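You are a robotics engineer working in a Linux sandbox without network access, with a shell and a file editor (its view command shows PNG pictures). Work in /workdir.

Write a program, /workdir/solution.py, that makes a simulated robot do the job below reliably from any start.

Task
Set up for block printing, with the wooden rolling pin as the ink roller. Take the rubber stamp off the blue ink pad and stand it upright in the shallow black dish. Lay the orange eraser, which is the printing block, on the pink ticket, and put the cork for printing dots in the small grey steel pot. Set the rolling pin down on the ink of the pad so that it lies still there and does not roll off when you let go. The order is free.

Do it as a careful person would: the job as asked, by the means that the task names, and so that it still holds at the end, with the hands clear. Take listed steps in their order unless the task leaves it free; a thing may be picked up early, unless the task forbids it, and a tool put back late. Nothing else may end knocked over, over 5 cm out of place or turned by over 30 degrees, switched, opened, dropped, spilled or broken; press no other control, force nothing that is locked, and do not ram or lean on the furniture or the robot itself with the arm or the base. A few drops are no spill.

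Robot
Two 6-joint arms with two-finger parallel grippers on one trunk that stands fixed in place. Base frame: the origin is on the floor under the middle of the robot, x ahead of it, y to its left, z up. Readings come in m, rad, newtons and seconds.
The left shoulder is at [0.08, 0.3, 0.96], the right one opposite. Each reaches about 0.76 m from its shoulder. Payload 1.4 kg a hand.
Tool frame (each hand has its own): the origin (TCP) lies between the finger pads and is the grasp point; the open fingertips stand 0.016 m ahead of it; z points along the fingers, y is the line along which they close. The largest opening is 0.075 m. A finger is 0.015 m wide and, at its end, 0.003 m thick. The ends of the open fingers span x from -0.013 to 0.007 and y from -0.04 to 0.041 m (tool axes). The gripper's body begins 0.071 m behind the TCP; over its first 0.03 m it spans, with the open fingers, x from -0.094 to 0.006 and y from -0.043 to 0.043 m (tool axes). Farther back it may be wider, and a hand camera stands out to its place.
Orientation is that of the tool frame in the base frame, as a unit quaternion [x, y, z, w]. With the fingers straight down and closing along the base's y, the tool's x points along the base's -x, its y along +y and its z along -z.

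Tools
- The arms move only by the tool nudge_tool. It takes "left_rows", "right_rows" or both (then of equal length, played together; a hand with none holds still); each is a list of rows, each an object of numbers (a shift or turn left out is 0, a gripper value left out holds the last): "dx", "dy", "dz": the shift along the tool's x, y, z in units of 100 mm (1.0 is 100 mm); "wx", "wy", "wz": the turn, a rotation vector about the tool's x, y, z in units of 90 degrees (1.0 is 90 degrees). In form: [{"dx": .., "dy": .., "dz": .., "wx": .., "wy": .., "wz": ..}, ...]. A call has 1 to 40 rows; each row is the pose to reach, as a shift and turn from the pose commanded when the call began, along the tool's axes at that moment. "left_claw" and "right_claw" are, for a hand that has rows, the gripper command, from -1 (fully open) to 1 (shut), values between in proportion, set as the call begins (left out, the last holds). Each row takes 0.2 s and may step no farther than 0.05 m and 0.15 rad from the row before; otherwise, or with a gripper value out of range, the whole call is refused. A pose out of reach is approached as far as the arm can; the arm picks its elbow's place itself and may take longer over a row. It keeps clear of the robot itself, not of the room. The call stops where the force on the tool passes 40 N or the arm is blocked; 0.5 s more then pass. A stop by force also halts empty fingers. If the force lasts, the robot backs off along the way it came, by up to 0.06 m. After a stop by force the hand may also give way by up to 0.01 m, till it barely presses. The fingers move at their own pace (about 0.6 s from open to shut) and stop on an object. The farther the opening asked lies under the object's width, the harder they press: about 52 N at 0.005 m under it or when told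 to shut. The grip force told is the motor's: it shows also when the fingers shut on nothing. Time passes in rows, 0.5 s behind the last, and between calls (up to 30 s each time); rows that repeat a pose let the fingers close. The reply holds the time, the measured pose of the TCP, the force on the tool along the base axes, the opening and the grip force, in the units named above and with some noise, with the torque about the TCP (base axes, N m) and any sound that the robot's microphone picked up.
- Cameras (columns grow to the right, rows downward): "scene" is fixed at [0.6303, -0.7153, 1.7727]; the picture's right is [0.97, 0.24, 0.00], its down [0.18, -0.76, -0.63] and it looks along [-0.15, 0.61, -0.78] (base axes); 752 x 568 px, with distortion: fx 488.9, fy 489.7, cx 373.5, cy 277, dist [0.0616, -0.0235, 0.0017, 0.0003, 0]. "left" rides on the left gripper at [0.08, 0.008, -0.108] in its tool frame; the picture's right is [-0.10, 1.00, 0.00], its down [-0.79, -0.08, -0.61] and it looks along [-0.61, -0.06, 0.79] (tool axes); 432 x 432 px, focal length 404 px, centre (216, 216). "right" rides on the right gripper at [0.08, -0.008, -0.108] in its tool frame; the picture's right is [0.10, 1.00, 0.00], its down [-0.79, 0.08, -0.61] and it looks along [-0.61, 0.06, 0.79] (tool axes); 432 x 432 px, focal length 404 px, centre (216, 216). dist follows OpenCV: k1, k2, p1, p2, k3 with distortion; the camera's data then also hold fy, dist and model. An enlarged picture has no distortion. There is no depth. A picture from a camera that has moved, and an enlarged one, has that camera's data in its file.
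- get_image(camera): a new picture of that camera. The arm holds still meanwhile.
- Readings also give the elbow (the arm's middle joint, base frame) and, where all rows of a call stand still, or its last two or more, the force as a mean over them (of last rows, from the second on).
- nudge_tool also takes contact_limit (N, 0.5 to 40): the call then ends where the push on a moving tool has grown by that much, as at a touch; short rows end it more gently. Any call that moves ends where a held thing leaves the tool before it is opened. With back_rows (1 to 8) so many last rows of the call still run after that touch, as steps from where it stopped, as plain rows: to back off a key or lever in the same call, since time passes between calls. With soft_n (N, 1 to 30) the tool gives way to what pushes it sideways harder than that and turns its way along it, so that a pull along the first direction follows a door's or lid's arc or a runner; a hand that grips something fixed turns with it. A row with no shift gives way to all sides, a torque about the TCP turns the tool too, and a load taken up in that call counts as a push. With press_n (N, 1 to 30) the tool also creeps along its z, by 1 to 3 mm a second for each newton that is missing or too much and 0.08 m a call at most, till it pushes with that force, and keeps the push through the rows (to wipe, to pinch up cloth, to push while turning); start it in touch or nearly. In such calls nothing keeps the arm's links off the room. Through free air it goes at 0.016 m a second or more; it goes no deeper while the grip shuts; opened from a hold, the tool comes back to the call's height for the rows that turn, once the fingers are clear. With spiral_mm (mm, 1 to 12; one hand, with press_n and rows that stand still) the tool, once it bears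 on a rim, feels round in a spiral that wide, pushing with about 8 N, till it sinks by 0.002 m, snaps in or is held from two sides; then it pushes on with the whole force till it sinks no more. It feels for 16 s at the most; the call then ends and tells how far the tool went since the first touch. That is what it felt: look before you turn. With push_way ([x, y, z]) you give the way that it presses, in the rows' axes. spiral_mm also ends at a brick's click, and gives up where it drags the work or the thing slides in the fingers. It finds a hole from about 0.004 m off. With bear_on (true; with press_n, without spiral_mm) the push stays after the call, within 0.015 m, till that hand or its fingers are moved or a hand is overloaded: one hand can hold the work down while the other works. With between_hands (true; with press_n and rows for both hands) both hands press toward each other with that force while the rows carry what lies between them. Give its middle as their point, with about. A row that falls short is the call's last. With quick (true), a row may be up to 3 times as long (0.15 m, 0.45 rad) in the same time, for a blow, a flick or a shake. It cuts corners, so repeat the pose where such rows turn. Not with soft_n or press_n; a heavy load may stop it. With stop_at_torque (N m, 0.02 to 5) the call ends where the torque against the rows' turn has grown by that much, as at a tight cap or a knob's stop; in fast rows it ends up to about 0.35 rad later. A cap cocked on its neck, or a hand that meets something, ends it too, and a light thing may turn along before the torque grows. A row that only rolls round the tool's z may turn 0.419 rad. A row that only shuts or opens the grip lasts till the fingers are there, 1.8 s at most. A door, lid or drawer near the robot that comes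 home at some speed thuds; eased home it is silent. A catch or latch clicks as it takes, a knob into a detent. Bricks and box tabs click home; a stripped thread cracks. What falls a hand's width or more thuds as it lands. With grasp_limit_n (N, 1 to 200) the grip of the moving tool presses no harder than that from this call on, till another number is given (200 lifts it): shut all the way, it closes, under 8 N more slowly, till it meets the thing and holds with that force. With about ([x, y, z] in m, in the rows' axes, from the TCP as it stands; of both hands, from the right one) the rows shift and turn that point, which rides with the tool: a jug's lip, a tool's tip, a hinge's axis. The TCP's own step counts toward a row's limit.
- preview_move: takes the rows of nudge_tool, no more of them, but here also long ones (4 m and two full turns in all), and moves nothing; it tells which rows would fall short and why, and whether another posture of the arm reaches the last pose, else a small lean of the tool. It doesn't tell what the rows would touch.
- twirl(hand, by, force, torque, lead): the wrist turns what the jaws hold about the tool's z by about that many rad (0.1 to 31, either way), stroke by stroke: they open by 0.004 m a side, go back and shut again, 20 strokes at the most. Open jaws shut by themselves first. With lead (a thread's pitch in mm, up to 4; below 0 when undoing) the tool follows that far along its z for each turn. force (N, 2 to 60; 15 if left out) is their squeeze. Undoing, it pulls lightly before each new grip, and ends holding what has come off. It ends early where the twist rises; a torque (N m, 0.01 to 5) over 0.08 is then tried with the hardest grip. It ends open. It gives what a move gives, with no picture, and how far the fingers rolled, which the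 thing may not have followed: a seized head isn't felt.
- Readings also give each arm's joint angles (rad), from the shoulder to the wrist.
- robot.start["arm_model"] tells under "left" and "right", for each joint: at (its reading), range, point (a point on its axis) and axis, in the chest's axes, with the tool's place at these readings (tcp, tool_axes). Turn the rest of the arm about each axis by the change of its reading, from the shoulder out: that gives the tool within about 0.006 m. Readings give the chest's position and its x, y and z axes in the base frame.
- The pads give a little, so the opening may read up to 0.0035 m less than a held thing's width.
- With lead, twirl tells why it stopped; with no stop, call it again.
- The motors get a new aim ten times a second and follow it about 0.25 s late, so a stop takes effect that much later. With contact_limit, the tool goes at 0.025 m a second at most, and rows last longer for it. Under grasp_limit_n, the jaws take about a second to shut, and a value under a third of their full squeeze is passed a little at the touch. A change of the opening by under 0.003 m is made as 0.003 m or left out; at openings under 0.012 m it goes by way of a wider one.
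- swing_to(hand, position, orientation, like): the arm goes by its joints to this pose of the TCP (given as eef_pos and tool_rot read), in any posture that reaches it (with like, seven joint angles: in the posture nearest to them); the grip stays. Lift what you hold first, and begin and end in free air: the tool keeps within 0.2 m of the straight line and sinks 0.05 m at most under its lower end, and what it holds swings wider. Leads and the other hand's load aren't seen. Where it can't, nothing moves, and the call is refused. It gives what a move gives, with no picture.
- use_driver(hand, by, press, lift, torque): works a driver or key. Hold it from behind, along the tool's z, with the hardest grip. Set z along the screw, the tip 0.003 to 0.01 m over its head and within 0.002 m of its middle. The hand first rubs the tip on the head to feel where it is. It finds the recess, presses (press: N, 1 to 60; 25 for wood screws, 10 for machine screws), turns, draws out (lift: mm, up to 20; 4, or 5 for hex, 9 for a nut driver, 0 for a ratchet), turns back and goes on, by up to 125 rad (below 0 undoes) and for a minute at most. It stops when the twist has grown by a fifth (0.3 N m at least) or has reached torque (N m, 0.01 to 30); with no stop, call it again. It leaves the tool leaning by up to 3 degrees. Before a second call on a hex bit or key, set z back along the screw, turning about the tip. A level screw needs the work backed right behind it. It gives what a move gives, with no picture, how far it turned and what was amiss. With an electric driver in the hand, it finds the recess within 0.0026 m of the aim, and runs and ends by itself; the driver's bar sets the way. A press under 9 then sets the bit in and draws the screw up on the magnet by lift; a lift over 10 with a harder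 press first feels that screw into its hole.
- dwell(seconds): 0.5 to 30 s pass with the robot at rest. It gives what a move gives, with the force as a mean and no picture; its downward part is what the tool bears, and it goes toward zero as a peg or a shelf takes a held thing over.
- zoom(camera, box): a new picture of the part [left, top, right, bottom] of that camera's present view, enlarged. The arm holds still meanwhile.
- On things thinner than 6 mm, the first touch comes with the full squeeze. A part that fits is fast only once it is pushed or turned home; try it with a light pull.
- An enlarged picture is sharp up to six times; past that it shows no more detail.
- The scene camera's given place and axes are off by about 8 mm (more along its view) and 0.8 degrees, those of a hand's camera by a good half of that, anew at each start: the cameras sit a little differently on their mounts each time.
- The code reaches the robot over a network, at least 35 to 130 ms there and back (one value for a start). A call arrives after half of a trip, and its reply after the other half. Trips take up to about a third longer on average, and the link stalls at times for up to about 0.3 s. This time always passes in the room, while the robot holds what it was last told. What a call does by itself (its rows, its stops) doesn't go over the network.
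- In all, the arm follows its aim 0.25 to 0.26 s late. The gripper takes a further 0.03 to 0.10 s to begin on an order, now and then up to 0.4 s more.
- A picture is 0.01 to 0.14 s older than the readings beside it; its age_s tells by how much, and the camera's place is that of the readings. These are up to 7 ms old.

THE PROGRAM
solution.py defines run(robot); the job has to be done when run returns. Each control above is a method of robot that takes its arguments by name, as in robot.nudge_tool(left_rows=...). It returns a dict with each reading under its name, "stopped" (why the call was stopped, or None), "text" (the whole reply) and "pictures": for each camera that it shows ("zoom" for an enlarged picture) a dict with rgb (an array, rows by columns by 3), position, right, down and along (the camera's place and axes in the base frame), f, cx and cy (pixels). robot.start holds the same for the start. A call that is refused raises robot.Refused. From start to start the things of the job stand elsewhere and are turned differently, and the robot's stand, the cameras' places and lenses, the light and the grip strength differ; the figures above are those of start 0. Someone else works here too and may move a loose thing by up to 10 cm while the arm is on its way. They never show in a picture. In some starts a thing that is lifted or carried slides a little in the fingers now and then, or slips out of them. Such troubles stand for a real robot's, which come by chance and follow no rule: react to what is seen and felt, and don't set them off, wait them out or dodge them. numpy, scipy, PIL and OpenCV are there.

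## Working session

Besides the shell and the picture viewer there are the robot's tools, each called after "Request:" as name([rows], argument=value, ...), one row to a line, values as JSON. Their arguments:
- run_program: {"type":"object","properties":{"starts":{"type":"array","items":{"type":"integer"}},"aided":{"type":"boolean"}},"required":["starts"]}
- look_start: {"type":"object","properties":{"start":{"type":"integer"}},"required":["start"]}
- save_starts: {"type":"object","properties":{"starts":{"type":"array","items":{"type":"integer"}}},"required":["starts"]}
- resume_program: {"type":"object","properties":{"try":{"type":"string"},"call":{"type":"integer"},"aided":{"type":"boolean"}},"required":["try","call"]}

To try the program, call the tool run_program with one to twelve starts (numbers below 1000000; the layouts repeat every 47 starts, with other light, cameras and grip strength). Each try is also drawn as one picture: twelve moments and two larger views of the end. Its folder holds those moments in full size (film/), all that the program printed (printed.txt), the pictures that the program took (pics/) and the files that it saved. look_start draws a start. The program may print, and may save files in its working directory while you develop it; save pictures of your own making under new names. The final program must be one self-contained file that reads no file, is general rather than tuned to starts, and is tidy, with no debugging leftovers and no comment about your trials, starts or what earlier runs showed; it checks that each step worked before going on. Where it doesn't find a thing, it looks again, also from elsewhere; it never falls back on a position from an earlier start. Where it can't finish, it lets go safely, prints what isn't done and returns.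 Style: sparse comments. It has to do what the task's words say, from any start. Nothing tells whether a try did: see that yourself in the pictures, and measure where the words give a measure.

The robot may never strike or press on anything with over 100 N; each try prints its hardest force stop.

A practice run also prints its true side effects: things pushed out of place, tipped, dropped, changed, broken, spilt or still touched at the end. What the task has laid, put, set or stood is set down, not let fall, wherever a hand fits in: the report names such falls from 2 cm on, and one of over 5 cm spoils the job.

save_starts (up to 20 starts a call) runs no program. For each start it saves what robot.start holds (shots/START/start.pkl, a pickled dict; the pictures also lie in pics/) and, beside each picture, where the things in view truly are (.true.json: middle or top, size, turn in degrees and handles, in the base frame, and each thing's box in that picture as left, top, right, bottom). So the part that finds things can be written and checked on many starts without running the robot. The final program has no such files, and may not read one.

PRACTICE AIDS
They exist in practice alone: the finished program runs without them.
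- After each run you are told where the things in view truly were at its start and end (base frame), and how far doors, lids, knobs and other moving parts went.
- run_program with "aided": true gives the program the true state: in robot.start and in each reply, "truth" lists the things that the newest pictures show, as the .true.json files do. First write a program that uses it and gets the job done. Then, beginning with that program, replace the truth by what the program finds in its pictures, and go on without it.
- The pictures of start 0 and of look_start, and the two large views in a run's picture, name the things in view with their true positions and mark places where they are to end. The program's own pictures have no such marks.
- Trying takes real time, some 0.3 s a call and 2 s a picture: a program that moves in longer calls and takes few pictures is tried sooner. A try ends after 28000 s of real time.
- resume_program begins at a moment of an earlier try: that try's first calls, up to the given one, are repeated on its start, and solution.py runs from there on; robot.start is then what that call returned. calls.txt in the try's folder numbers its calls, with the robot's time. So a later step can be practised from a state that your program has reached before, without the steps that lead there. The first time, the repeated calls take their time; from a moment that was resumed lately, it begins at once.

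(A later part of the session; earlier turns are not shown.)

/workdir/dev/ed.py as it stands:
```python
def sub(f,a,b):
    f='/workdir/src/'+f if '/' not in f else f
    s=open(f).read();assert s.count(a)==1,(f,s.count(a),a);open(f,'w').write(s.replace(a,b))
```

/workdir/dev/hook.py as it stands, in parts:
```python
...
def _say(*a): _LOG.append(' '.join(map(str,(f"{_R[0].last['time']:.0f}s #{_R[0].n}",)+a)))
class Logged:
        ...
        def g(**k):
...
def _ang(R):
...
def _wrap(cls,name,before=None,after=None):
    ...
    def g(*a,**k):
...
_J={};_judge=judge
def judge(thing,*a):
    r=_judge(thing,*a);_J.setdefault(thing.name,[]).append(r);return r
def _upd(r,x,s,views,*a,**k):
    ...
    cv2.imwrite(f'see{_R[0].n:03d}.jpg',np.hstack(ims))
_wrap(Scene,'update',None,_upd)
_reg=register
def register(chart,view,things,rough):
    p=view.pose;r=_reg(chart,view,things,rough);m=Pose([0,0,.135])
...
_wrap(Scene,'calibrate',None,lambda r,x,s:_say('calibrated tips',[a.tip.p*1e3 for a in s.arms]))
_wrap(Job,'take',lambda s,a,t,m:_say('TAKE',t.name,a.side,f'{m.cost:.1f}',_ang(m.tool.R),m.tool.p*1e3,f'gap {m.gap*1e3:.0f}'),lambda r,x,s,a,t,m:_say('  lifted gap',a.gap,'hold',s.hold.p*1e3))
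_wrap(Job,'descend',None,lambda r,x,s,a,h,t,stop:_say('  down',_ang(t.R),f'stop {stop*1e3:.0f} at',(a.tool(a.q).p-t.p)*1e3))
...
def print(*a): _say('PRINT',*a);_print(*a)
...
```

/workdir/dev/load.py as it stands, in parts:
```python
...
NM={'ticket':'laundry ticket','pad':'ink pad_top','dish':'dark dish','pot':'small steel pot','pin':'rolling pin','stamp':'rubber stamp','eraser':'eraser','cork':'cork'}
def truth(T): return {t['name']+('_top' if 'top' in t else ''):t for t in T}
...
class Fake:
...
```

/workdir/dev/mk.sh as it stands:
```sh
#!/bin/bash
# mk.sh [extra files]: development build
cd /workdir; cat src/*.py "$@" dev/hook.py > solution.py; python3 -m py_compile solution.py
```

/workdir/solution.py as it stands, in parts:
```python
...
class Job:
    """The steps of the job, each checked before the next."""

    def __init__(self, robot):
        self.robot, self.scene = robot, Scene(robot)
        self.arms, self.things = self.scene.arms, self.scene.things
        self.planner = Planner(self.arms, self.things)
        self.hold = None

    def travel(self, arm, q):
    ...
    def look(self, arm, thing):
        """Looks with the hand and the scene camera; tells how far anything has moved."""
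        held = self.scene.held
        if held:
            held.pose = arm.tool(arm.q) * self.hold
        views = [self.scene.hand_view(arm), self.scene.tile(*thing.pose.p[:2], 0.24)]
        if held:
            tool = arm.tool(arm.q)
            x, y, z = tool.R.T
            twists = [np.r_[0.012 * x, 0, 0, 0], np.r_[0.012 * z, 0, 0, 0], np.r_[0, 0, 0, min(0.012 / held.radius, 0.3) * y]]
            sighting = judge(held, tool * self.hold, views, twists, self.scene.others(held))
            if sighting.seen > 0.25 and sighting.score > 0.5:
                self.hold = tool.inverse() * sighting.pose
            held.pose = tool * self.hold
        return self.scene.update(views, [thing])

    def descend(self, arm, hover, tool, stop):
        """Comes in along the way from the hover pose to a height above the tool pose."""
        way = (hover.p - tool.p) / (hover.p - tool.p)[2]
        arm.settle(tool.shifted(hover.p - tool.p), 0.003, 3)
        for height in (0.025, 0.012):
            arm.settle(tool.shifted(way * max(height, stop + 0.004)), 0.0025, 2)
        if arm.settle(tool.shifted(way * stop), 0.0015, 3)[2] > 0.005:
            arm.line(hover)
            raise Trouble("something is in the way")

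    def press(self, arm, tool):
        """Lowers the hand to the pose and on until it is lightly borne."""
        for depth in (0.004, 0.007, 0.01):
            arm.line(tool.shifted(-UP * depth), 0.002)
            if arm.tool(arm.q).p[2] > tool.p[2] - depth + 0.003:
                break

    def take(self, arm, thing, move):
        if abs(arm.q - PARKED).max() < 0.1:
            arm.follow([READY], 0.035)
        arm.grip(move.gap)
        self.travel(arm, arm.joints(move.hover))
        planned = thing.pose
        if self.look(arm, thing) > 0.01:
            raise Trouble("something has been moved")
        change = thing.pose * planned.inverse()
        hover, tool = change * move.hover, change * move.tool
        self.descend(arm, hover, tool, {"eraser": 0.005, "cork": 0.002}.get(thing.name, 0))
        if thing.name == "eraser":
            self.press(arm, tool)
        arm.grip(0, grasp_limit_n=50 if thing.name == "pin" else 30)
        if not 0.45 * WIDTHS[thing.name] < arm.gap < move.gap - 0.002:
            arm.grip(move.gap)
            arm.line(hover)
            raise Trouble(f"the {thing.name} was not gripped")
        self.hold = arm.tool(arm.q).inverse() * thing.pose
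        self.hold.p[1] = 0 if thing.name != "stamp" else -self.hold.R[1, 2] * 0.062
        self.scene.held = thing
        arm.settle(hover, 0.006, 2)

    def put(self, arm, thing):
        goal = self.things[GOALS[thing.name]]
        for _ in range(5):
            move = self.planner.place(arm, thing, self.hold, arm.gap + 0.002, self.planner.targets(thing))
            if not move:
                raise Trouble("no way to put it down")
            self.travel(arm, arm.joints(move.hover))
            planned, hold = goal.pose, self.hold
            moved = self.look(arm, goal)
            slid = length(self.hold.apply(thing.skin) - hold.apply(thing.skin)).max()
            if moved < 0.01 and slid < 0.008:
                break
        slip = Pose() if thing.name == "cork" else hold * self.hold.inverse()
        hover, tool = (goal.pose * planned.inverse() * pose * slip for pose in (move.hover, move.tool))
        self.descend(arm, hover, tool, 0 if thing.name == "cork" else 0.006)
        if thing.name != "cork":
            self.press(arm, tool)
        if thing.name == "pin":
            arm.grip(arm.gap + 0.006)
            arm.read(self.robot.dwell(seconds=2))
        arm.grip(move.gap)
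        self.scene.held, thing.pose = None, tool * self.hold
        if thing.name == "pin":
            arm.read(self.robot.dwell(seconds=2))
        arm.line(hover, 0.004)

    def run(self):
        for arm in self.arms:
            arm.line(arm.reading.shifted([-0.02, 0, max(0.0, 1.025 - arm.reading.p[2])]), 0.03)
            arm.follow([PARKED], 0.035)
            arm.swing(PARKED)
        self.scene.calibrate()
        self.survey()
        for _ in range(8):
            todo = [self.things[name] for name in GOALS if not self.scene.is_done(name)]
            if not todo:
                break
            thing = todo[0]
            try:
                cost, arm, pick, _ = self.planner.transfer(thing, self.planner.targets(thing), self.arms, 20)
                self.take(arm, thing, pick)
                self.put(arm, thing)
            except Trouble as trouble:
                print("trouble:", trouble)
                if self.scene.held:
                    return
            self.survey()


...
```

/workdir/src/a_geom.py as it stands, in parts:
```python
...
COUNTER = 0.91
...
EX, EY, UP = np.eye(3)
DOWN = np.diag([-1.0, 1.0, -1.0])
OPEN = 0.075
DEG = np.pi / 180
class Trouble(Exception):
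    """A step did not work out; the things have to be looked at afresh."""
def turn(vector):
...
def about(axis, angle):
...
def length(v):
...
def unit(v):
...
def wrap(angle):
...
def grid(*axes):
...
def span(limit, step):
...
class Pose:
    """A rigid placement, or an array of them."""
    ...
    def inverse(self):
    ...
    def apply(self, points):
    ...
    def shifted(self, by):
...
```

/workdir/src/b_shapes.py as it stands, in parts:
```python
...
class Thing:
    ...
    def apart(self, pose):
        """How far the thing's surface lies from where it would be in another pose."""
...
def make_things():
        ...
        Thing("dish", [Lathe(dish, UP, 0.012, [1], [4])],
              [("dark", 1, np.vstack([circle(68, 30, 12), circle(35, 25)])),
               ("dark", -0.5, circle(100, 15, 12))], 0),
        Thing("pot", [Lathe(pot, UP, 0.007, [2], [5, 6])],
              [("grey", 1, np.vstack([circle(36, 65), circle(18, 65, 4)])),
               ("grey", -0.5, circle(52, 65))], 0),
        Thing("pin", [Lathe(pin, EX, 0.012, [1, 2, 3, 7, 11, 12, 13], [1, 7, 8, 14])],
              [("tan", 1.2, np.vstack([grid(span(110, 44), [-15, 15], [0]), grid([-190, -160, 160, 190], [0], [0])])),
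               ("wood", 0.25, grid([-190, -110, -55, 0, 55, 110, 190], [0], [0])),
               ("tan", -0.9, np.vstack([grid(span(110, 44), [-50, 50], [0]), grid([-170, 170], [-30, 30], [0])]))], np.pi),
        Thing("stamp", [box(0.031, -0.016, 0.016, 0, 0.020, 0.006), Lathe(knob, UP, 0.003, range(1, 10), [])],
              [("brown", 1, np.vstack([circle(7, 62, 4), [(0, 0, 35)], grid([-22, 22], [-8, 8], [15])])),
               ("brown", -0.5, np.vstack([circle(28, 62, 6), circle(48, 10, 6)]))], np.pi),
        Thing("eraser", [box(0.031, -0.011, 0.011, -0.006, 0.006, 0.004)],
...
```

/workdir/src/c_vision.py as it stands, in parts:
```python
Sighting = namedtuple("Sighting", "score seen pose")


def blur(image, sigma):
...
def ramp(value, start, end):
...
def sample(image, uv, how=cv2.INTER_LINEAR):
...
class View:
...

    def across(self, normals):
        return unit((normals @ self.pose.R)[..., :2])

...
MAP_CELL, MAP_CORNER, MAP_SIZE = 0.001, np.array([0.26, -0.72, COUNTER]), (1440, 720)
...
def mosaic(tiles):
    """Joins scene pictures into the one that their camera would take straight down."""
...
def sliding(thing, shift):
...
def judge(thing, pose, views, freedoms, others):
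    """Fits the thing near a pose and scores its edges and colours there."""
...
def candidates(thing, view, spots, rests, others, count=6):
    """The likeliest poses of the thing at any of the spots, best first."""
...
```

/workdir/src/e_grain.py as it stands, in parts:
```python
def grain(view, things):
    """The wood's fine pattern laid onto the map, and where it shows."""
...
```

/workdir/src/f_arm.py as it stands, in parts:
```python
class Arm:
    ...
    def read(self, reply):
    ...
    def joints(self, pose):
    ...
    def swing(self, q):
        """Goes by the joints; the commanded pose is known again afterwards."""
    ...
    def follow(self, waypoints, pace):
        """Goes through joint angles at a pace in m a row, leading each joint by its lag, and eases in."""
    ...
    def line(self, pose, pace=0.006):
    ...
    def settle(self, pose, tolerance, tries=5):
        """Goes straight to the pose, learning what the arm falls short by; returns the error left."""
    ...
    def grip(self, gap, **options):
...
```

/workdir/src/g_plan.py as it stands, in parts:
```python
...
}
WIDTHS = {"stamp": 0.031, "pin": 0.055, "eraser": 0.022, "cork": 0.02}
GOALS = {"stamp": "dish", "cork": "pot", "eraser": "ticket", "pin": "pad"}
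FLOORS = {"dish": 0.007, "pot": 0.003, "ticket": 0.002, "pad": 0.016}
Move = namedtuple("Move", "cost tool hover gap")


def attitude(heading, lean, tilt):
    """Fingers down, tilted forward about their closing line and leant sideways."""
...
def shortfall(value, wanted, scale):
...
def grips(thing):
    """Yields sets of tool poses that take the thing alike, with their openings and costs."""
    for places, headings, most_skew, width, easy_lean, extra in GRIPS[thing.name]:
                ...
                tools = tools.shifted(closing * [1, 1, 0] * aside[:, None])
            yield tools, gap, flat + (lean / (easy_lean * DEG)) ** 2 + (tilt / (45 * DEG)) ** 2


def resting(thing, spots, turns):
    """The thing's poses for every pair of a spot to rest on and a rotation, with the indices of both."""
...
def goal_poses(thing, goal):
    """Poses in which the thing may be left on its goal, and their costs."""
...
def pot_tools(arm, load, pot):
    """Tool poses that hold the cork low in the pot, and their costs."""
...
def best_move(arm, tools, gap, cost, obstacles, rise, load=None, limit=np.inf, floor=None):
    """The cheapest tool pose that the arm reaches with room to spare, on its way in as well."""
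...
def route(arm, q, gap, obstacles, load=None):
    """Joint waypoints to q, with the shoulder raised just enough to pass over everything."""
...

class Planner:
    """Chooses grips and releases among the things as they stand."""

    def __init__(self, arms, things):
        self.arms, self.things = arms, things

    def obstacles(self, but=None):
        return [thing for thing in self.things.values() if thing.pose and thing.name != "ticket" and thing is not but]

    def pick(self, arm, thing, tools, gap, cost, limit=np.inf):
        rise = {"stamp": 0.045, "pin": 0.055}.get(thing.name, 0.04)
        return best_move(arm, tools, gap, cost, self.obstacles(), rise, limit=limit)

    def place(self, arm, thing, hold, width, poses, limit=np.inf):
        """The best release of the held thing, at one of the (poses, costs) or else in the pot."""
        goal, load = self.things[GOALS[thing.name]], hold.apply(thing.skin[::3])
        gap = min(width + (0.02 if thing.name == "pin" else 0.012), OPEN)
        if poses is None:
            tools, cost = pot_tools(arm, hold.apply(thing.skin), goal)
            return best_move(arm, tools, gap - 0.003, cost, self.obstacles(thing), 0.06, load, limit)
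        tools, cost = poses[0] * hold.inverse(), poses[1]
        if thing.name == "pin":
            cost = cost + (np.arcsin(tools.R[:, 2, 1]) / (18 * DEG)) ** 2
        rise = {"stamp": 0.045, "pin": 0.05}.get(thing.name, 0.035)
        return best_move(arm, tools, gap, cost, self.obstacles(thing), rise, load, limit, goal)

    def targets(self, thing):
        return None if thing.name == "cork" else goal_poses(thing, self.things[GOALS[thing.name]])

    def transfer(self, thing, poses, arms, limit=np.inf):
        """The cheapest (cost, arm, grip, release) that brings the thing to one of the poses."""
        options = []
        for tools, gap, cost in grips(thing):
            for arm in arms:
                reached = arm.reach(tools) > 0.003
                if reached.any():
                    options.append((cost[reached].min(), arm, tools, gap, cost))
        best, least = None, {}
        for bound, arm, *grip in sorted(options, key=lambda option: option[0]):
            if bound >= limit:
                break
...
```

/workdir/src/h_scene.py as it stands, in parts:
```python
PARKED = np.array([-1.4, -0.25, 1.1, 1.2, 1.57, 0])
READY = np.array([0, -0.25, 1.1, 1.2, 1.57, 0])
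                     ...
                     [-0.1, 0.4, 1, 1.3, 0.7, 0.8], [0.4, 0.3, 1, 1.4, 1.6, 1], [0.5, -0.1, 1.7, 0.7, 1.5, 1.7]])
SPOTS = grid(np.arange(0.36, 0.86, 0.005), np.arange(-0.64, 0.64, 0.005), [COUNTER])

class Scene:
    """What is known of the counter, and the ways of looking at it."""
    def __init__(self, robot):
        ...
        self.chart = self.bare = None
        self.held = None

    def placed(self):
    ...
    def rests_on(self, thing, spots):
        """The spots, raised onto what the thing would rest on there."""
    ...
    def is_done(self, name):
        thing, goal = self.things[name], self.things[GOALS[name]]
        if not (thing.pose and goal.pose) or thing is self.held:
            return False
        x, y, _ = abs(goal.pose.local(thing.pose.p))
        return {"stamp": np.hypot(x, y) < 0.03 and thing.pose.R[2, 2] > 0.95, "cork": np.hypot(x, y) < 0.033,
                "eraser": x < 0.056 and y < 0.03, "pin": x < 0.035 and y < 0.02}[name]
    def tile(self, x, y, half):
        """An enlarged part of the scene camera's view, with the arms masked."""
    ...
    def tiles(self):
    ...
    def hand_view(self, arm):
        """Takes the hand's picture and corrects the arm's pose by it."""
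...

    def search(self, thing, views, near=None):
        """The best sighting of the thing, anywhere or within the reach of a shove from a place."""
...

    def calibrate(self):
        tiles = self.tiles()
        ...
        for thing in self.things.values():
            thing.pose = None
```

View /workdir/dev/s.png

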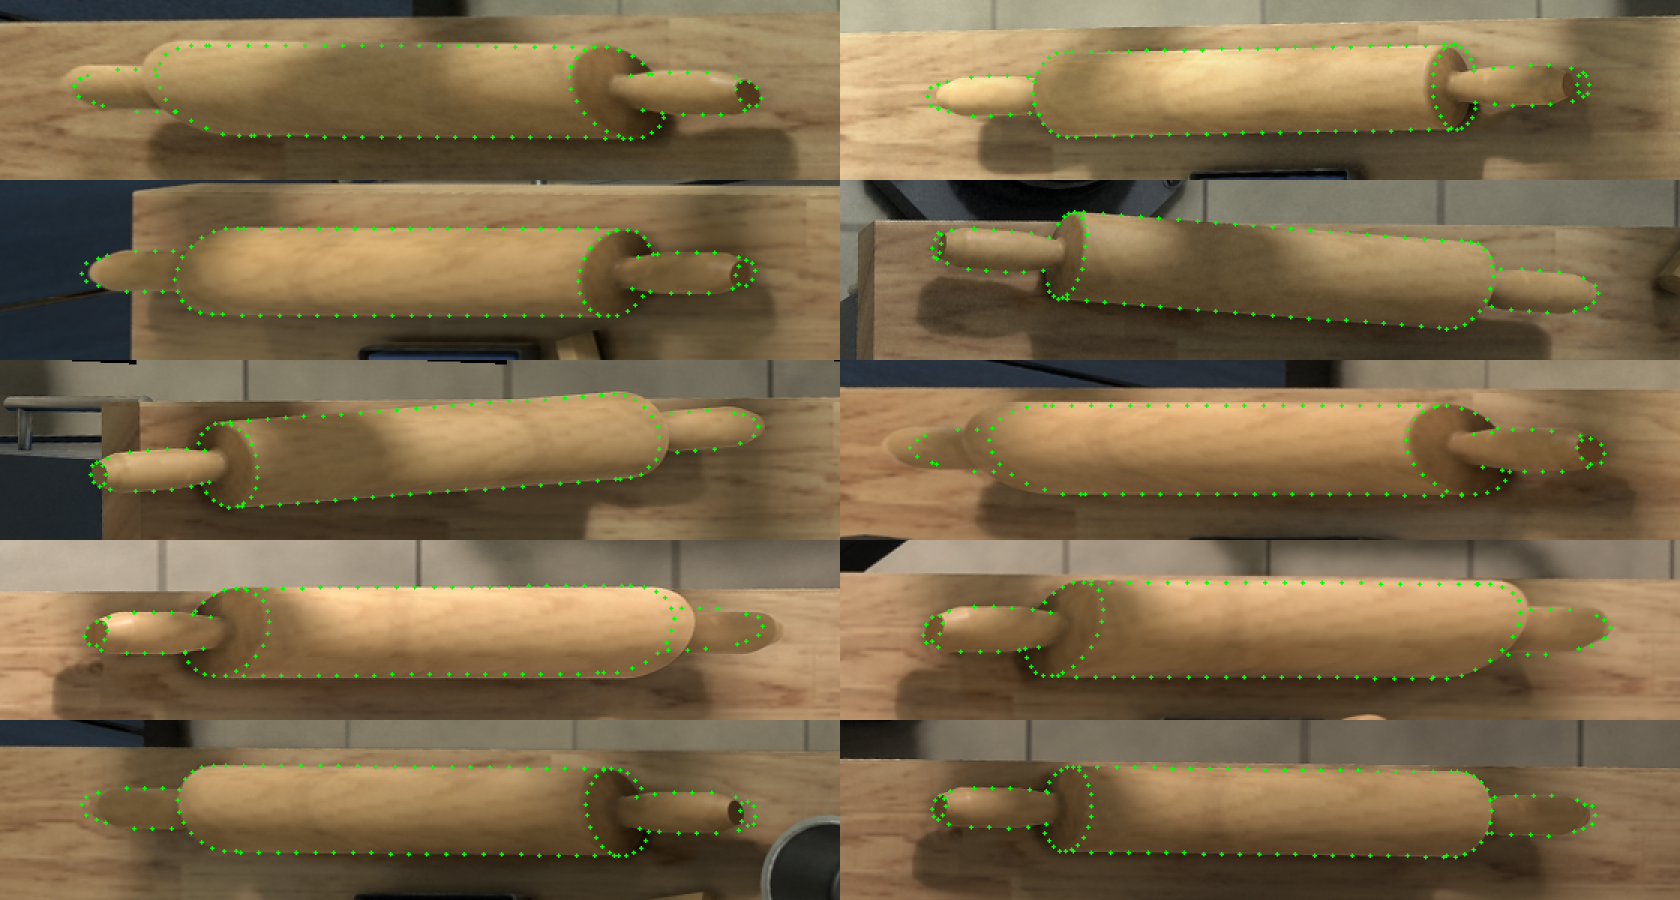

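```bash
cd /workdir; python3 - <<'E'
exec(open('dev/ed.py').read())
sub('b_shapes.py','("wood", 0.25, grid([-190','("wood", 0.45, grid([-190')
# planner
sub('g_plan.py','''WIDTHS = {"stamp": 0.031, "pin": 0.055, "eraser": 0.022, "cork": 0.02}
''','')
sub('g_plan.py','''Move = namedtuple("Move", "cost tool hover gap")
''','''Move = namedtuple("Move", "cost tool hover gap")
Plan = namedtuple("Plan", "cost arm pick width")
''')
sub('g_plan.py','"""Yields sets of tool poses that take the thing alike, with their openings and costs."""','"""Yields the width and the tool poses that take the thing alike, with their openings and costs."""')
sub('g_plan.py','yield tools, gap, flat','yield width / 1000, tools, gap, flat')
s=open('src/g_plan.py').read()
s=s[:s.index('class Planner:')]+'''class Planner:
    """Chooses grips and releases among the things as they stand."""

    def __init__(self, scene):
        self.scene, self.arms, self.things = scene, scene.arms, scene.things

    def obstacles(self, but=None):
        return [thing for thing in self.scene.placed() if thing.name != "ticket" and thing is not but]

    def onto_goal(self, thing):
        goal = self.things[GOALS[thing.name]]
        return goal, None if thing.name == "cork" else goal_poses(thing, goal)

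    def aside(self, thing):
        """Poses on bare wood from which the thing is easily taken on to its goal, and their costs."""
        goal = self.things[GOALS[thing.name]].pose or thing.pose
        shoulder = min((arm.linkage.points[0] for arm in self.arms), key=lambda p: length(p - goal.p))
        spots = grid(np.arange(0.43, 0.68, 0.02), np.arange(-0.24, 0.3, 0.02), [COUNTER])
        way = (spots - shoulder)[:, :2]
        cost = shortfall(0.47, length(way), 0.08) + (length(spots - thing.pose.p) / 0.25) ** 2
        poses, i, j = resting(thing, spots, about(UP, np.arange(0, 360, 15) * DEG))
        askew = wrap(2 * (poses.yaw - np.arctan2(way[i, 1], way[i, 0]))) / 2
        cost = cost[i] + (askew / (30 * DEG)) ** 2 * (thing.name in ("cork", "eraser"))
        cost += shortfall(self.scene.clearing(poses.apply(thing.skin[::5])).min(-1), 0.03, 0.009)
        best = np.argsort(cost)[:400]
        roll, pitch = grid(span(*{"stamp": (6, 6), "eraser": (12, 12)}.get(thing.name, (45, 15))), span(8, 8)).T * DEG
        k, m = grid(best, np.arange(len(roll))).T
        R = poses.R[k] @ about(EX, roll[m]) @ about(EY, pitch[m])
        poses = Pose(spots[i[k]] - np.outer((R[:, 2] @ thing.skin.T).min(-1), UP), R)
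        return None, (poses, cost[k] + (pitch[m] / (7 * DEG)) ** 2 + (roll[m] / roll.max()) ** 2)

    def pick(self, arm, thing, tools, gap, cost, limit=np.inf):
        rise = {"stamp": 0.045, "pin": 0.055}.get(thing.name, 0.04)
        return best_move(arm, tools, gap, cost, self.obstacles(), rise, limit=limit)

    def place(self, arm, thing, hold, width, target, limit=np.inf):
        """The best release of the held thing at a target: what it goes on, and its poses unless in the pot."""
        (goal, poses), load = target, hold.apply(thing.skin[::3])
        gap = min(width + (0.02 if thing.name == "pin" else 0.012), OPEN)
        if poses is None:
            tools, cost = pot_tools(arm, hold.apply(thing.skin), goal)
            return best_move(arm, tools, gap - 0.003, cost, self.obstacles(thing), 0.06, load, limit)
        tools, cost = poses[0] * hold.inverse(), poses[1]
        if thing.name == "pin":
            cost = cost + (np.arcsin(tools.R[:, 2, 1]) / (18 * DEG)) ** 2
        rise = {"stamp": 0.045, "pin": 0.05}.get(thing.name, 0.035)
        return best_move(arm, tools, gap, cost, self.obstacles(thing), rise, load, limit, goal)

    def transfer(self, thing, target, limit):
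        """The cheapest plan that brings the thing to the target."""
        options = []
        for width, tools, gap, cost in grips(thing):
            for arm in self.arms:
                reached = arm.reach(tools) > 0.003
                if reached.any():
                    options.append((cost[reached].min(), arm, width, tools, gap, cost))
        best = None
        for bound, arm, width, *grip in sorted(options, key=lambda option: option[0]):
            if bound >= limit:
                break
            if not (pick := self.pick(arm, thing, *grip, limit)):
                continue
            if place := self.place(arm, thing, pick.tool.inverse() * thing.pose, width, target, limit - pick.cost):
                limit = pick.cost + place.cost
                best = Plan(limit, arm, pick, width)
        return best
'''
open('src/g_plan.py','w').write(s)

s=open('src/h_scene.py').read()
a,b=s.index('    def search('),s.index('    def calibrate(')
s=s[:a]+'''    def clearing(self, points):
        """How far the points lie from anything but bare wood."""
        return sample(self.bare, (points - MAP_CORNER)[..., 1::-1] / MAP_CELL)

    def search(self, thing, views, near=None):
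        """The best sighting of the thing, anywhere or within the reach of a shove from a place."""
        spots = SPOTS if near is None else SPOTS[length((SPOTS - near)[:, :2]) < 0.14]
        spots, others = self.rests_on(thing, spots), self.others(thing)
        best = UNSEEN
        for pose in [pose for view in views for pose in candidates(thing, view, spots, thing.rests, others)]:
            sighting = judge(thing, pose, views, sliding(thing, 0.008), others)
            if sighting.score * ramp(sighting.seen, 0.15, 0.4) > best.score:
                best = sighting
        return judge(thing, best.pose, views, sliding(thing, 0.008), others) if best.score > 0.4 else UNSEEN

    def locate(self, thing, views, anywhere=False):
        """Refits the thing, or finds it elsewhere; it is lost if its place is in sight and empty."""
        best, near = UNSEEN, thing.pose and thing.pose.p
        if thing.pose:
            best = judge(thing, thing.pose, views, sliding(thing, 0.005), self.others(thing))
        hiding = thing.pose and best.seen < 0.3
        best = UNSEEN if hiding else best
        for place in [near] * bool(thing.pose) + [None] * anywhere:
            if place is not None or best.score < max(0.9 * thing.score, SURE + 0.05):
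                found = self.search(thing, views, place)
                best = found if found.score > best.score + 0.03 else best
        if best.score > max(SURE, 0.9 * thing.score * bool(hiding)):
            thing.pose, thing.score = best.pose, best.score if anywhere else thing.score
        elif not hiding:
            thing.pose = None

    def loose(self):
        """The things that can be seen where they lie."""
        return [thing for thing in self.things.values()
                if thing is not self.held and not (thing.name == "cork" and self.potted)]

    def update(self, views, wanted):
        """Locates the wanted thing and any that has left its place; tells how far the farthest has moved."""
        moved = 0.0
        for thing in self.loose():
            if not (before := thing.pose):
                continue
            sharp = [view for view in views if view.grain_at(before.p) < 0.0025]
            if thing is not wanted:
                sighting = judge(thing, before, sharp, sliding(thing, 0.005), self.others(thing))
                if sighting.seen < 0.6 or sighting.score > 0.75 * thing.score:
                    continue
            self.locate(thing, views if thing is wanted else sharp)
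            if thing is not wanted:
                thing.pose = thing.pose or before
            moved = max(moved, thing.apart(before) if thing.pose else np.inf)
        return moved

    def draw_map(self, tiles):
        view = mosaic(tiles)
        for thing in self.loose():
            self.locate(thing, [view], anywhere=True)
        self.chart, wood = grain(view, self.placed())
        wood = cv2.morphologyEx(np.uint8(wood), cv2.MORPH_CLOSE, np.ones((7, 7)))
        self.bare = cv2.distanceTransform(wood, cv2.DIST_L2, 3) * MAP_CELL
        return view

'''+s[b:]
s=s.replace('''        self.held = None
''','''        self.held, self.potted = None, False
''').replace('''        if not (thing.pose and goal.pose) or thing is self.held:
            return False
''','''        if name == "cork":
            return self.potted
        if not (thing.pose and goal.pose) or thing is self.held:
            return False
''').replace(''' and thing.pose.R[2, 2] > 0.95, "cork": np.hypot(x, y) < 0.033,''',''' and thing.pose.R[2, 2] > 0.95,''').replace('''SPOTS = grid''','''SURE = 0.5
SPOTS = grid''').replace('''            thing.pose = None


''','''            thing.pose, thing.score = None, 0.0


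''')
open('src/h_scene.py','w').write(s)
sub('c_vision.py','''"score seen pose")
''','''"score seen pose")
UNSEEN = Sighting(0.0, 0.0, None)
''')
sub('c_vision.py','''    def across(self''','''    def grain_at(self, point):
        """The length of the pixel that shows this point of the counter."""
        return length(self.pose.p - point) ** 2 / self.focal / max(self.pose.p[2] - point[2], 1e-3)

    def across(self''')
E
cat > src/i_job.py <<'E'
class Job:
    """The steps of the job, each checked before the next."""

    def __init__(self, robot):
        self.robot, self.scene = robot, Scene(robot)
        self.arms, self.things = self.scene.arms, self.scene.things
        self.planner = Planner(self.scene)
        self.hold = None
        self.tries = dict.fromkeys(GOALS, 0)

    def travel(self, arm, q):
        if abs(arm.q - PARKED).max() < 0.1:
            arm.follow([READY], 0.035)
        held = self.scene.held
        load = self.hold.apply(held.skin[::3]) if held else None
        arm.follow(route(arm, q, arm.gap, self.planner.obstacles(held), load), 0.02 if held else 0.035)

    def park(self, arm):
        if abs(arm.q - PARKED).max() > 0.1:
            self.travel(arm, READY)
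            arm.bias, arm.drift = np.zeros(6), Pose()
            arm.follow([PARKED], 0.035)

    def survey(self):
        for arm in self.arms:
            self.park(arm)
        self.scene.draw_map(self.scene.tiles())

    def peek(self, point):
        """A hand's picture of the point from above."""
        moves = [(move, arm) for arm in self.arms if (move := self.planner.vantage(arm, point))]
        if not moves:
            return []
        move, arm = min(moves, key=lambda item: item[0].cost)
        self.park(self.arms[arm is self.arms[0]])
        self.travel(arm, arm.joints(move.tool))
        return [self.scene.hand_view(arm)]

    def check_hold(self, arm, views):
        """Corrects the place of the held thing in the hand, if it has clearly slid."""
        held, tool = self.scene.held, arm.tool(arm.q)
        x, y, z = tool.R.T
        twists = np.array([np.r_[x, 0, 0, 0], np.r_[z, 0, 0, 0], np.r_[0, 0, 0, y / max(held.radius, 0.03)]])
        same, slid = (judge(held, tool * self.hold, views, twists * reach, self.scene.others(held))
                      for reach in (0.001, 0.014))
        if slid.seen > 0.25 and slid.score > max(same.score + 0.06, SURE):
            self.hold = tool.inverse() * slid.pose
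        held.pose = tool * self.hold

    def look(self, arm, thing):
        """Looks with the hand and the scene camera; tells how far anything has moved."""
        if self.scene.held:
            self.scene.held.pose = arm.tool(arm.q) * self.hold
        views = [self.scene.hand_view(arm), self.scene.tile(*(thing or self.scene.held).pose.p[:2], 0.24)]
        if self.scene.held:
            self.check_hold(arm, views)
        return self.scene.update(views, thing)

    def descend(self, arm, hover, tool, stop):
        """Comes in along the way from the hover pose to a height above the tool pose."""
        way = (hover.p - tool.p) / (hover.p - tool.p)[2]
        arm.settle(tool.shifted(hover.p - tool.p), 0.003, 3)
        for height in (0.025, 0.012):
            arm.settle(tool.shifted(way * max(height, stop + 0.004)), 0.0025, 2)
        if arm.settle(tool.shifted(way * stop), 0.0015, 3)[2] > 0.005:
            arm.line(hover)
            raise Trouble("something is in the way")

    def press(self, arm, tool):
        """Lowers the hand to the pose and on until it is lightly borne."""
        for depth in (0.002, 0.005, 0.008):
            arm.line(tool.shifted(-UP * depth), 0.002)
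            if arm.tool(arm.q).p[2] > tool.p[2] - depth + 0.003:
                break

    def take(self, thing, plan):
        arm, move = plan.arm, plan.pick
        arm.grip(move.gap)
        self.travel(arm, arm.joints(move.hover))
        planned = thing.pose
        if self.look(arm, thing) > 0.01:
            raise Trouble("something has been moved")
        change = thing.pose * planned.inverse()
        hover, tool = change * move.hover, change * move.tool
        self.descend(arm, hover, tool, {"eraser": 0.005, "cork": 0.002}.get(thing.name, 0))
        if thing.name == "eraser":
            self.press(arm, tool)
        arm.grip(0, grasp_limit_n=50 if thing.name == "pin" else 30)
        if not plan.width - 0.007 < arm.gap < plan.width + 0.005:
            arm.grip(move.gap)
            arm.line(hover)
            raise Trouble(f"the {thing.name} was not gripped")
        self.hold = settled(arm.tool(arm.q).inverse() * thing.pose, thing)
        self.scene.held = thing
        arm.settle(hover, 0.006, 2)

    def put(self, arm, thing, target):
        for _ in range(5):
            goal, poses = target(thing)
            move = self.planner.place(arm, thing, self.hold, arm.gap + 0.002, (goal, poses))
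            if not move:
                raise Trouble("no way to put it down")
            self.travel(arm, arm.joints(move.hover))
            planned, hold = goal and goal.pose, self.hold
            moved = self.look(arm, goal)
            if moved == np.inf:
                raise Trouble(f"the {goal.name} is out of sight")
            slid = length(self.hold.apply(thing.skin) - hold.apply(thing.skin)).max()
            if moved < 0.01 and slid < 0.008:
                break
        shift = goal.pose * planned.inverse() if goal else Pose()
        slip = hold * self.hold.inverse() if poses else Pose()
        hover, tool = shift * move.hover * slip, shift * move.tool * slip
        self.descend(arm, hover, tool, 0.006 if poses else 0)
        if poses:
            self.press(arm, tool)
        if thing.name == "pin":
            arm.grip(arm.gap + 0.006)
            arm.read(self.robot.dwell(seconds=2))
        arm.grip(move.gap)
        self.scene.held, thing.pose = None, tool * self.hold
        if thing.name == "pin":
            arm.read(self.robot.dwell(seconds=2))
        arm.line(hover, 0.004)
        if not poses:
            self.scene.potted, thing.pose = True, None
            self.peek(goal.pose.p + UP * 0.05)

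    def bring(self, thing):
        """Brings the thing to its goal or, where that is too hard, to a better place first."""
        target = self.planner.onto_goal
        plan = self.planner.transfer(thing, target(thing), 20)
        if not plan or plan.cost > 7:
            if relay := self.planner.transfer(thing, self.planner.aside(thing), plan.cost - 3 if plan else 30):
                plan, target = relay, self.planner.aside
        if not plan:
            raise Trouble(f"the {thing.name} is out of reach")
        self.take(thing, plan)
        self.put(plan.arm, thing, target)

    def run(self):
        for arm in self.arms:
            arm.line(arm.reading.shifted([-0.02, 0, max(0.0, 1.025 - arm.reading.p[2])]), 0.03)
            arm.follow([PARKED], 0.035)
            arm.swing(PARKED)
        self.scene.calibrate()
        self.survey()
        for _ in range(10):
            todo = [name for name in GOALS if not self.scene.is_done(name) and self.tries[name] < 3]
            if not todo:
                break
            thing = self.things[todo[0]]
            self.tries[thing.name] += 1
            try:
                if not (thing.pose and self.things[GOALS[thing.name]].pose):
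                    raise Trouble(f"the {thing.name} or its place is not in sight")
                self.bring(thing)
            except Trouble as trouble:
                print("trouble:", trouble)
                if self.scene.held:
                    return
            self.survey()
        print("not done:", [name for name in GOALS if not self.scene.is_done(name)])


def run(robot):
    Job(robot).run()
E
python3 - <<'E'
exec(open('/workdir/dev/ed.py').read())
sub('g_plan.py','''def resting(''','''def settled(hold, thing):
    """A thing's pose in the tool's frame once the fingers have centred it and turned it to lie along them."""
    if thing.name == "stamp":
        return hold.shifted(-EY * hold.apply(0.062 * UP[None])[0, 1])
    axis = hold.R[:, 0]
    square = np.sign(axis[1]) * EY if abs(axis[1]) > 0.8 else unit(axis * [1, 0, 1])
    R = turn(np.cross(axis, square)) @ hold.R
    slope = axis[1] * (hold.p * [1, 0, 1] - [0, 0, 0.01]) @ axis
    return Pose(hold.p * [1, 0, 1], R)


def resting(''')
sub('g_plan.py','''    slope = axis[1] * (hold.p * [1, 0, 1] - [0, 0, 0.01]) @ axis
''','')
sub('g_plan.py','''            if place := self.place(arm, thing, pick.tool.inverse() * thing.pose, width, target, limit - pick.cost):''','''            hold = settled(pick.tool.inverse() * thing.pose, thing)
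            if place := self.place(arm, thing, hold, width, target, limit - pick.cost):''')
sub('g_plan.py','''    def pick(self''','''    def vantage(self, arm, point):
        """A tool pose from which the hand's camera looks down on the point."""
        heading, lean, tilt, distance = grid(np.arange(0, 360, 20), span(30, 15), span(40, 10), [0.2, 0.26]).T
        R = attitude(heading * DEG, lean * DEG, tilt * DEG)
        sight = R @ arm.mount.R @ unit(np.array([0, -0.2, 1]))
        tools = Pose(point - distance[:, None] * sight - R @ arm.mount.p, R)
        cost = (np.arccos(-sight[:, 2]) / (15 * DEG)) ** 2 + distance + shortfall(tools.p[:, 2], COUNTER + 0.12, 0.02)
        return best_move(arm, tools, arm.gap, cost, self.obstacles(), 0.001)

    def pick(self''')
s=open('/workdir/dev/hook.py').read()
s=s.replace("_wrap(Scene,'update',None,_upd)","_wrap(Scene,'update',None,_upd)\n_wrap(Scene,'draw_map',None,lambda r,x,s,t:_upd(0,x,s,[r]))\n_wrap(Job,'peek',None,lambda r,x,s,p:r and _upd(0,x,s.scene,r))")
s=s.replace("lambda s,a,t,m:_say('TAKE',t.name,a.side,f'{m.cost:.1f}',_ang(m.tool.R),m.tool.p*1e3,f'gap {m.gap*1e3:.0f}'),lambda r,x,s,a,t,m:_say('  lifted gap',a.gap,'hold',s.hold.p*1e3))","lambda s,t,p:_say('TAKE',t.name,p.arm.side,f'{p.pick.cost:.1f}/{p.cost:.1f}',_ang(p.pick.tool.R),p.pick.tool.p*1e3,f'gap {p.pick.gap*1e3:.0f}'),lambda r,x,s,t,p:_say('  lifted gap',p.arm.gap,'hold',s.hold.p*1e3))\n_wrap(Job,'put',lambda s,a,t,g:_say('PUT',g.__name__))")
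s=s.replace("def judge(thing,*a):\n    r=_judge(thing,*a)","def judge(thing,*a):\n    r=_judge(thing,*a)")
open('/workdir/dev/hook.py','w').write(s)
E
cat > dev/tplan.py <<'E'
exec(open('dev/load.py').read())
def layout(s):
    st=pickle.load(open(f'shots/{s}/start.pkl','rb'));T=truth(json.load(open(f'shots/{s}/pics/000_scene.true.json'))['things']);S=Scene(Fake(st))
    for n,t in S.things.items():
        tr=T['rubber stamp' if n=='pad' else NM[n]];c=np.array(tr['centre'])
        t.pose=Pose([c[0],c[1],COUNTER+.014*(n=='stamp')],about(UP,(tr['yaw']+90*(n=='cork'))*DEG))*t.rests[1 if n=='cork' else 0]
    return S
def bare(S):
    m=np.ones(MAP_SIZE[::-1],np.uint8);m[:110]=0;m[510:]=0
    for t in S.placed(): cv2.fillConvexPoly(m,cv2.convexHull(((t.pose.apply(t.skin)-MAP_CORNER)[:,1::-1]/MAP_CELL).astype(np.int32)),0)
    S.bare=cv2.distanceTransform(m,cv2.DIST_L2,3)*MAP_CELL
def ang(R):
    lean=np.arcsin(R[2,1]);h=np.arctan2(-R[0,1],R[1,1]);M=about(EX,-lean)@about(UP,-h)@R@DOWN
    return f'l{lean/DEG:.0f} t{-np.arctan2(M[0,2],M[0,0])/DEG:.0f}'
if __name__=='__main__':
  names=sys.argv[1].split(',')
  for s in map(int,sys.argv[2:]):
    S=layout(s);P=Planner(S);o=f'{s:2d}'
    for n in GOALS:
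      t=S.things[n];t0=time.time()
      if n not in names:
          t.pose=Pose(S.things['dish'].pose.p+UP*.007) if n=='stamp' else t.pose if n=='pin' else None;continue
      for k in range(3):
        bare(S);tg=P.onto_goal(t);b=P.transfer(t,tg,20);rel=False
        if not b or b.cost>7:
            o+=f' | ({b.cost if b else 99:.0f})'
            if r:=P.transfer(t,a:=P.aside(t),b.cost-3 if b else 30):b,tg,rel=r,a,True
        if not b:o+=f' | {n[:2]} NONE';t.pose=None;break
        hold=settled(b.pick.tool.inverse()*t.pose,t);pl=P.place(b.arm,t,hold,b.width,tg)
        o+=f' | {n[:2]} {b.arm.side[0]} {b.pick.cost:.1f}+{pl.cost:.1f} w{b.width*1e3:.0f} {ang(b.pick.tool.R)}>{ang(pl.tool.R)}'
        t.pose=pl.tool*hold
        if not rel:break
        t.pose=Pose(np.r_[t.pose.p[:2],COUNTER],about(UP,t.pose.yaw))*t.rests[0]
      if n=='cork':t.pose=None
      if time.time()-t0>5:o+=f' {time.time()-t0:.0f}s'
    print(o,flush=True)
E
(python3 dev/tplan.py cork,eraser 26 45 0 4 11 13 3 5 &  python3 dev/tplan.py cork,eraser 29 32 35 42 44 9 2 12; wait)
```

```text
26 | co l 5.4+0.7 w20 l16 t50>l0 t18 8s | (99) | er NONE
45 | co l 1.0+0.9 w20 l4 t35>l0 t12 | (99) | er NONE
 0 | co l 0.7+1.3 w20 l-4 t35>l-6 t12 | (8) | er r 6.4+1.6 w22 l13 t50>l26 t47
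29 | co l 0.9+2.9 w20 l0 t42>l6 t24 17s | er l 6.1+0.0 w22 l11 t50>l13 t43
32 | co l 1.2+1.0 w20 l8 t30>l0 t12 6s | er l 6.4+0.2 w62 l-3 t50>l-0 t50
 4 | co l 0.7+1.3 w20 l4 t35>l6 t12 12s | (9) | er l 8.2+0.6 w22 l-16 t50>l-16 t51
35 | co l 1.0+1.1 w20 l-4 t42>l0 t18 | (12) | er r 3.8+1.9 w22 l-11 t48>l-11 t48 | er l 1.2+0.3 w22 l3 t47>l3 t47
11 | co l 1.2+1.1 w20 l12 t-5>l0 t18 7s | er l 6.4+0.0 w22 l11 t50>l11 t49
13 | co l 1.1+1.1 w20 l0 t47>l0 t18 5s | (11) | er r 7.8+3.1 w62 l3 t50>l0 t50
42 | co l 2.2+2.4 w20 l-12 t42>l-18 t12 13s | er r 5.1+1.5 w22 l13 t50>l26 t47
44 | co l 1.4+0.8 w20 l-4 t-20>l0 t18 | er l 6.4+0.0 w22 l11 t50>l13 t43
 9 | co l 0.9+0.8 w20 l0 t-20>l0 t18 | er l 1.7+0.0 w22 l0 t42>l-0 t42
 3 | co l 5.1+0.6 w20 l-20 t45>l0 t12 9s | er l 0.8+0.0 w22 l0 t40>l0 t40
 2 | co l 0.4+0.8 w20 l4 t-20>l0 t18 | er l 1.2+0.0 w22 l0 t48>l0 t48
 5 | co l 5.8+0.6 w20 l20 t48>l12 t6 5s | er l 0.9+0.0 w22 l0 t42>l0 t42
12 | co l 0.2+2.4 w20 l4 t10>l0 t18 8s | er l 1.0+0.0 w22 l0 t40>l0 t40
```

```bash
cd /workdir; bash dev/mk.sh
```

```text
(no output)
```

Request:
run_program(starts=[3,5,9,2,12,4], aided=true)

```text
start 3: the program ran to its end; ended at 233 s after 104 calls; force stops 0; side effects: cork o1 is still touched; picture: runs/012_start3/film.png
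truly, at the start (base frame, m): rubber stamp middle [0.514, -0.139, 0.963], turned -90.0 degrees; dark dish middle [0.629, -0.391, 0.926], turned -51.0 degrees; eraser middle [0.552, 0.158, 0.916], turned 49.0 degrees; laundry ticket middle [0.654, 0.166, 0.911], turned -122.0 degrees; cork middle [0.613, -0.019, 0.921], turned 135.0 degrees; small steel pot middle [0.453, 0.275, 0.943], turned -32.0 degrees; rolling pin middle [0.413, -0.128, 0.938], turned -90.0 degrees; ink pad top [0.514, -0.139, 0.924], turned -90.0 degrees; ink pad middle [0.55, -0.139, 0.918], turned -90.0 degrees
truly, at the end (base frame, m): rubber stamp middle [0.636, -0.392, 0.953], turned -90.0 degrees; dark dish middle [0.631, -0.391, 0.926], turned -52.0 degrees; eraser middle [0.552, 0.158, 0.916], turned 49.0 degrees; laundry ticket middle [0.654, 0.166, 0.911], turned -122.0 degrees; cork middle [0.449, 0.278, 1.009], turned 20.0 degrees; small steel pot middle [0.453, 0.275, 0.943], turned -32.0 degrees; rolling pin middle [0.413, -0.128, 0.938], turned -90.0 degrees; ink pad top [0.514, -0.139, 0.924], turned -90.0 degrees; ink pad middle [0.55, -0.139, 0.918], turned -90.0 degrees
trouble: the pot is out of sight
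real 219 cpu 33 sim 232.1 calls 104

start 5: the program ran to its end; ended at 323 s after 151 calls; force stops 1, the hardest at 40 N; side effects: eraser is still touched; eraser does not stay where it was left; picture: runs/012_start5/film.png
truly, at the start (base frame, m): rubber stamp middle [0.514, -0.127, 0.963], turned -90.0 degrees; dark dish middle [0.557, -0.356, 0.926], turned -101.0 degrees; eraser middle [0.581, 0.089, 0.916], turned 119.0 degrees; laundry ticket middle [0.665, 0.164, 0.911], turned -177.0 degrees; cork middle [0.63, -0.022, 0.921], turned -11.0 degrees; small steel pot middle [0.507, 0.288, 0.943], turned 137.0 degrees; rolling pin middle [0.425, -0.127, 0.938], turned -90.0 degrees; ink pad top [0.514, -0.127, 0.924], turned -90.0 degrees; ink pad middle [0.55, -0.127, 0.918], turned -90.0 degrees; cupboard door middle [0.427, -0.145, 0.51], turned to 0.0 degrees (shut 0.0, open 94.0)
truly, at the end (base frame, m): rubber stamp middle [0.562, -0.358, 0.953], turned -59.0 degrees; dark dish middle [0.557, -0.356, 0.926], turned -101.0 degrees; eraser middle [0.618, 0.166, 0.923], turned 144.0 degrees; laundry ticket middle [0.665, 0.164, 0.911], turned -177.0 degrees; cork middle [0.495, 0.284, 0.924], turned 135.0 degrees; small steel pot middle [0.507, 0.288, 0.943], turned 137.0 degrees; rolling pin middle [0.425, -0.127, 0.938], turned -90.0 degrees; lunch plate middle [0.86, 0.0, 0.922], turned -90.0 degrees; ink pad middle [0.55, -0.127, 0.918], turned -90.0 degrees; marker pen middle [0.8, -0.237, 0.919], turned -90.0 degrees
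truly, parts that move: cupboard door turns from 0 (shut) to 94 (open) degrees: 0 at the start, 0 to 0 on the way, 0 at the end
trouble: something has been moved
trouble: the left arm was stopped: stopped in row 8 (left hand): the force on the tool passed its limit at 40 N (the readings are from after the stop); the commanded pose is now the measured one
real 296 cpu 33 sim 323.1 calls 151

start 9: the program ran to its end; ended at 394 s after 186 calls; force stops 0; side effects: none; picture: runs/012_start9/film.png
truly, at the start (base frame, m): rubber stamp middle [0.514, -0.14, 0.963], turned -90.0 degrees; dark dish middle [0.687, -0.331, 0.926], turned 90.0 degrees; eraser middle [0.6, -0.031, 0.916], turned -13.0 degrees; laundry ticket middle [0.657, 0.209, 0.911], turned -76.0 degrees; cork middle [0.563, 0.145, 0.921], turned 120.0 degrees; small steel pot middle [0.452, 0.237, 0.943], turned -19.0 degrees; rolling pin middle [0.426, -0.14, 0.938], turned -90.0 degrees; ink pad top [0.514, -0.14, 0.924], turned -90.0 degrees; ink pad middle [0.55, -0.14, 0.918], turned -90.0 degrees; cupboard door middle [0.427, -0.145, 0.51], turned to 0.0 degrees (shut 0.0, open 94.0)
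truly, at the end (base frame, m): rubber stamp middle [0.69, -0.33, 0.953], turned -73.0 degrees; dark dish middle [0.689, -0.331, 0.926], turned 90.0 degrees; eraser middle [0.662, 0.211, 0.918], turned -28.0 degrees; laundry ticket middle [0.657, 0.209, 0.911], turned -76.0 degrees; small steel pot middle [0.452, 0.237, 0.943], turned -19.0 degrees; rolling pin middle [0.514, -0.137, 0.954], turned -90.0 degrees
truly, parts that move: cupboard door turns from 0 (shut) to 94 (open) degrees: 0 at the start, 0 to 0 on the way, 0 at the end; tap lever turns from 0 (shut) to 40 (open) degrees: 0 at the start, 0 to 0 on the way, 0 at the end
not done: []
real 350 cpu 34 sim 393.1 calls 186

start 2: the program ran to its end; ended at 396 s after 192 calls; force stops 0; side effects: none; picture: runs/012_start2/film.png
truly, at the start (base frame, m): rubber stamp middle [0.514, 0.084, 0.963], turned -90.0 degrees; dark dish middle [0.559, -0.19, 0.926], turned -100.0 degrees; eraser middle [0.689, 0.25, 0.916], turned 29.0 degrees; laundry ticket middle [0.601, 0.431, 0.911], turned 57.0 degrees; cork middle [0.543, 0.262, 0.921], turned -149.0 degrees; small steel pot middle [0.481, 0.462, 0.943], turned 74.0 degrees; rolling pin middle [0.425, 0.084, 0.938], turned -90.0 degrees; ink pad top [0.514, 0.084, 0.924], turned -90.0 degrees; ink pad middle [0.55, 0.084, 0.918], turned -90.0 degrees
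truly, at the end (base frame, m): rubber stamp middle [0.563, -0.193, 0.953], turned -150.0 degrees; dark dish middle [0.561, -0.19, 0.926], turned -100.0 degrees; eraser middle [0.606, 0.432, 0.918], turned 30.0 degrees; laundry ticket middle [0.601, 0.431, 0.911], turned 57.0 degrees; cork middle [0.49, 0.465, 0.924], turned 87.0 degrees; small steel pot middle [0.482, 0.463, 0.943], turned 74.0 degrees; rolling pin middle [0.518, 0.08, 0.954], turned -94.0 degrees
not done: []
real 335 cpu 34 sim 396.0 calls 192

start 12: the program ran to its end; ended at 398 s after 193 calls; force stops 0; side effects: none; picture: runs/012_start12/film.png
truly, at the start (base frame, m): rubber stamp middle [0.514, -0.087, 0.963], turned -90.0 degrees; dark dish middle [0.671, -0.302, 0.926], turned -162.0 degrees; eraser middle [0.61, 0.13, 0.916], turned 131.0 degrees; laundry ticket middle [0.622, 0.298, 0.913], turned -43.0 degrees; cork middle [0.488, 0.076, 0.921], turned -171.0 degrees; small steel pot middle [0.476, 0.207, 0.943], turned 67.0 degrees; rolling pin middle [0.425, -0.087, 0.938], turned -90.0 degrees; ink pad top [0.514, -0.087, 0.924], turned -90.0 degrees; ink pad middle [0.55, -0.087, 0.918], turned -90.0 degrees; cupboard door middle [0.427, -0.145, 0.51], turned to 0.0 degrees (shut 0.0, open 94.0)
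truly, at the end (base frame, m): rubber stamp middle [0.677, -0.307, 0.953], turned -63.0 degrees; dark dish middle [0.671, -0.302, 0.926], turned -162.0 degrees; eraser middle [0.63, 0.294, 0.919], turned 135.0 degrees; laundry ticket middle [0.624, 0.298, 0.913], turned -44.0 degrees; cork middle [0.473, 0.207, 0.924], turned -79.0 degrees; small steel pot middle [0.476, 0.207, 0.943], turned 67.0 degrees; rolling pin middle [0.519, -0.088, 0.954], turned -90.0 degrees
truly, parts that move: cupboard door turns from 0 (shut) to 94 (open) degrees: 0 at the start, 0 to 0 on the way, 0 at the end
not done: []
real 361 cpu 40 sim 397.6 calls 193

start 4: the program ran to its end; ended at 415 s after 203 calls; force stops 0; side effects: none; picture: runs/012_start4/film.png
truly, at the start (base frame, m): rubber stamp middle [0.514, -0.118, 0.963], turned -90.0 degrees; dark dish middle [0.674, -0.313, 0.926], turned 67.0 degrees; eraser middle [0.742, 0.158, 0.916], turned 5.0 degrees; laundry ticket middle [0.592, 0.195, 0.911], turned -75.0 degrees; cork middle [0.404, 0.061, 0.921], turned 51.0 degrees; small steel pot middle [0.488, 0.244, 0.943], turned -102.0 degrees; rolling pin middle [0.416, -0.235, 0.938], turned -94.0 degrees; ink pad top [0.514, -0.118, 0.924], turned -90.0 degrees
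truly, at the end (base frame, m): rubber stamp middle [0.678, -0.311, 0.953], turned -82.0 degrees; dark dish middle [0.675, -0.313, 0.926], turned 67.0 degrees; eraser middle [0.609, 0.202, 0.918], turned 26.0 degrees; laundry ticket middle [0.592, 0.195, 0.911], turned -75.0 degrees; cork middle [0.481, 0.252, 0.924], turned 42.0 degrees; small steel pot middle [0.487, 0.244, 0.943], turned -101.0 degrees; rolling pin middle [0.518, -0.116, 0.954], turned -95.0 degrees
truly, parts that move: cupboard door turns from 0 (shut) to 94 (open) degrees: 0 at the start, 0 to 0 on the way, 0 at the end
trouble: something has been moved
trouble: the pin or its place is not in sight
trouble: the pin or its place is not in sight
not done: ['pin']
real 367 cpu 50 sim 409.9 calls 203
```

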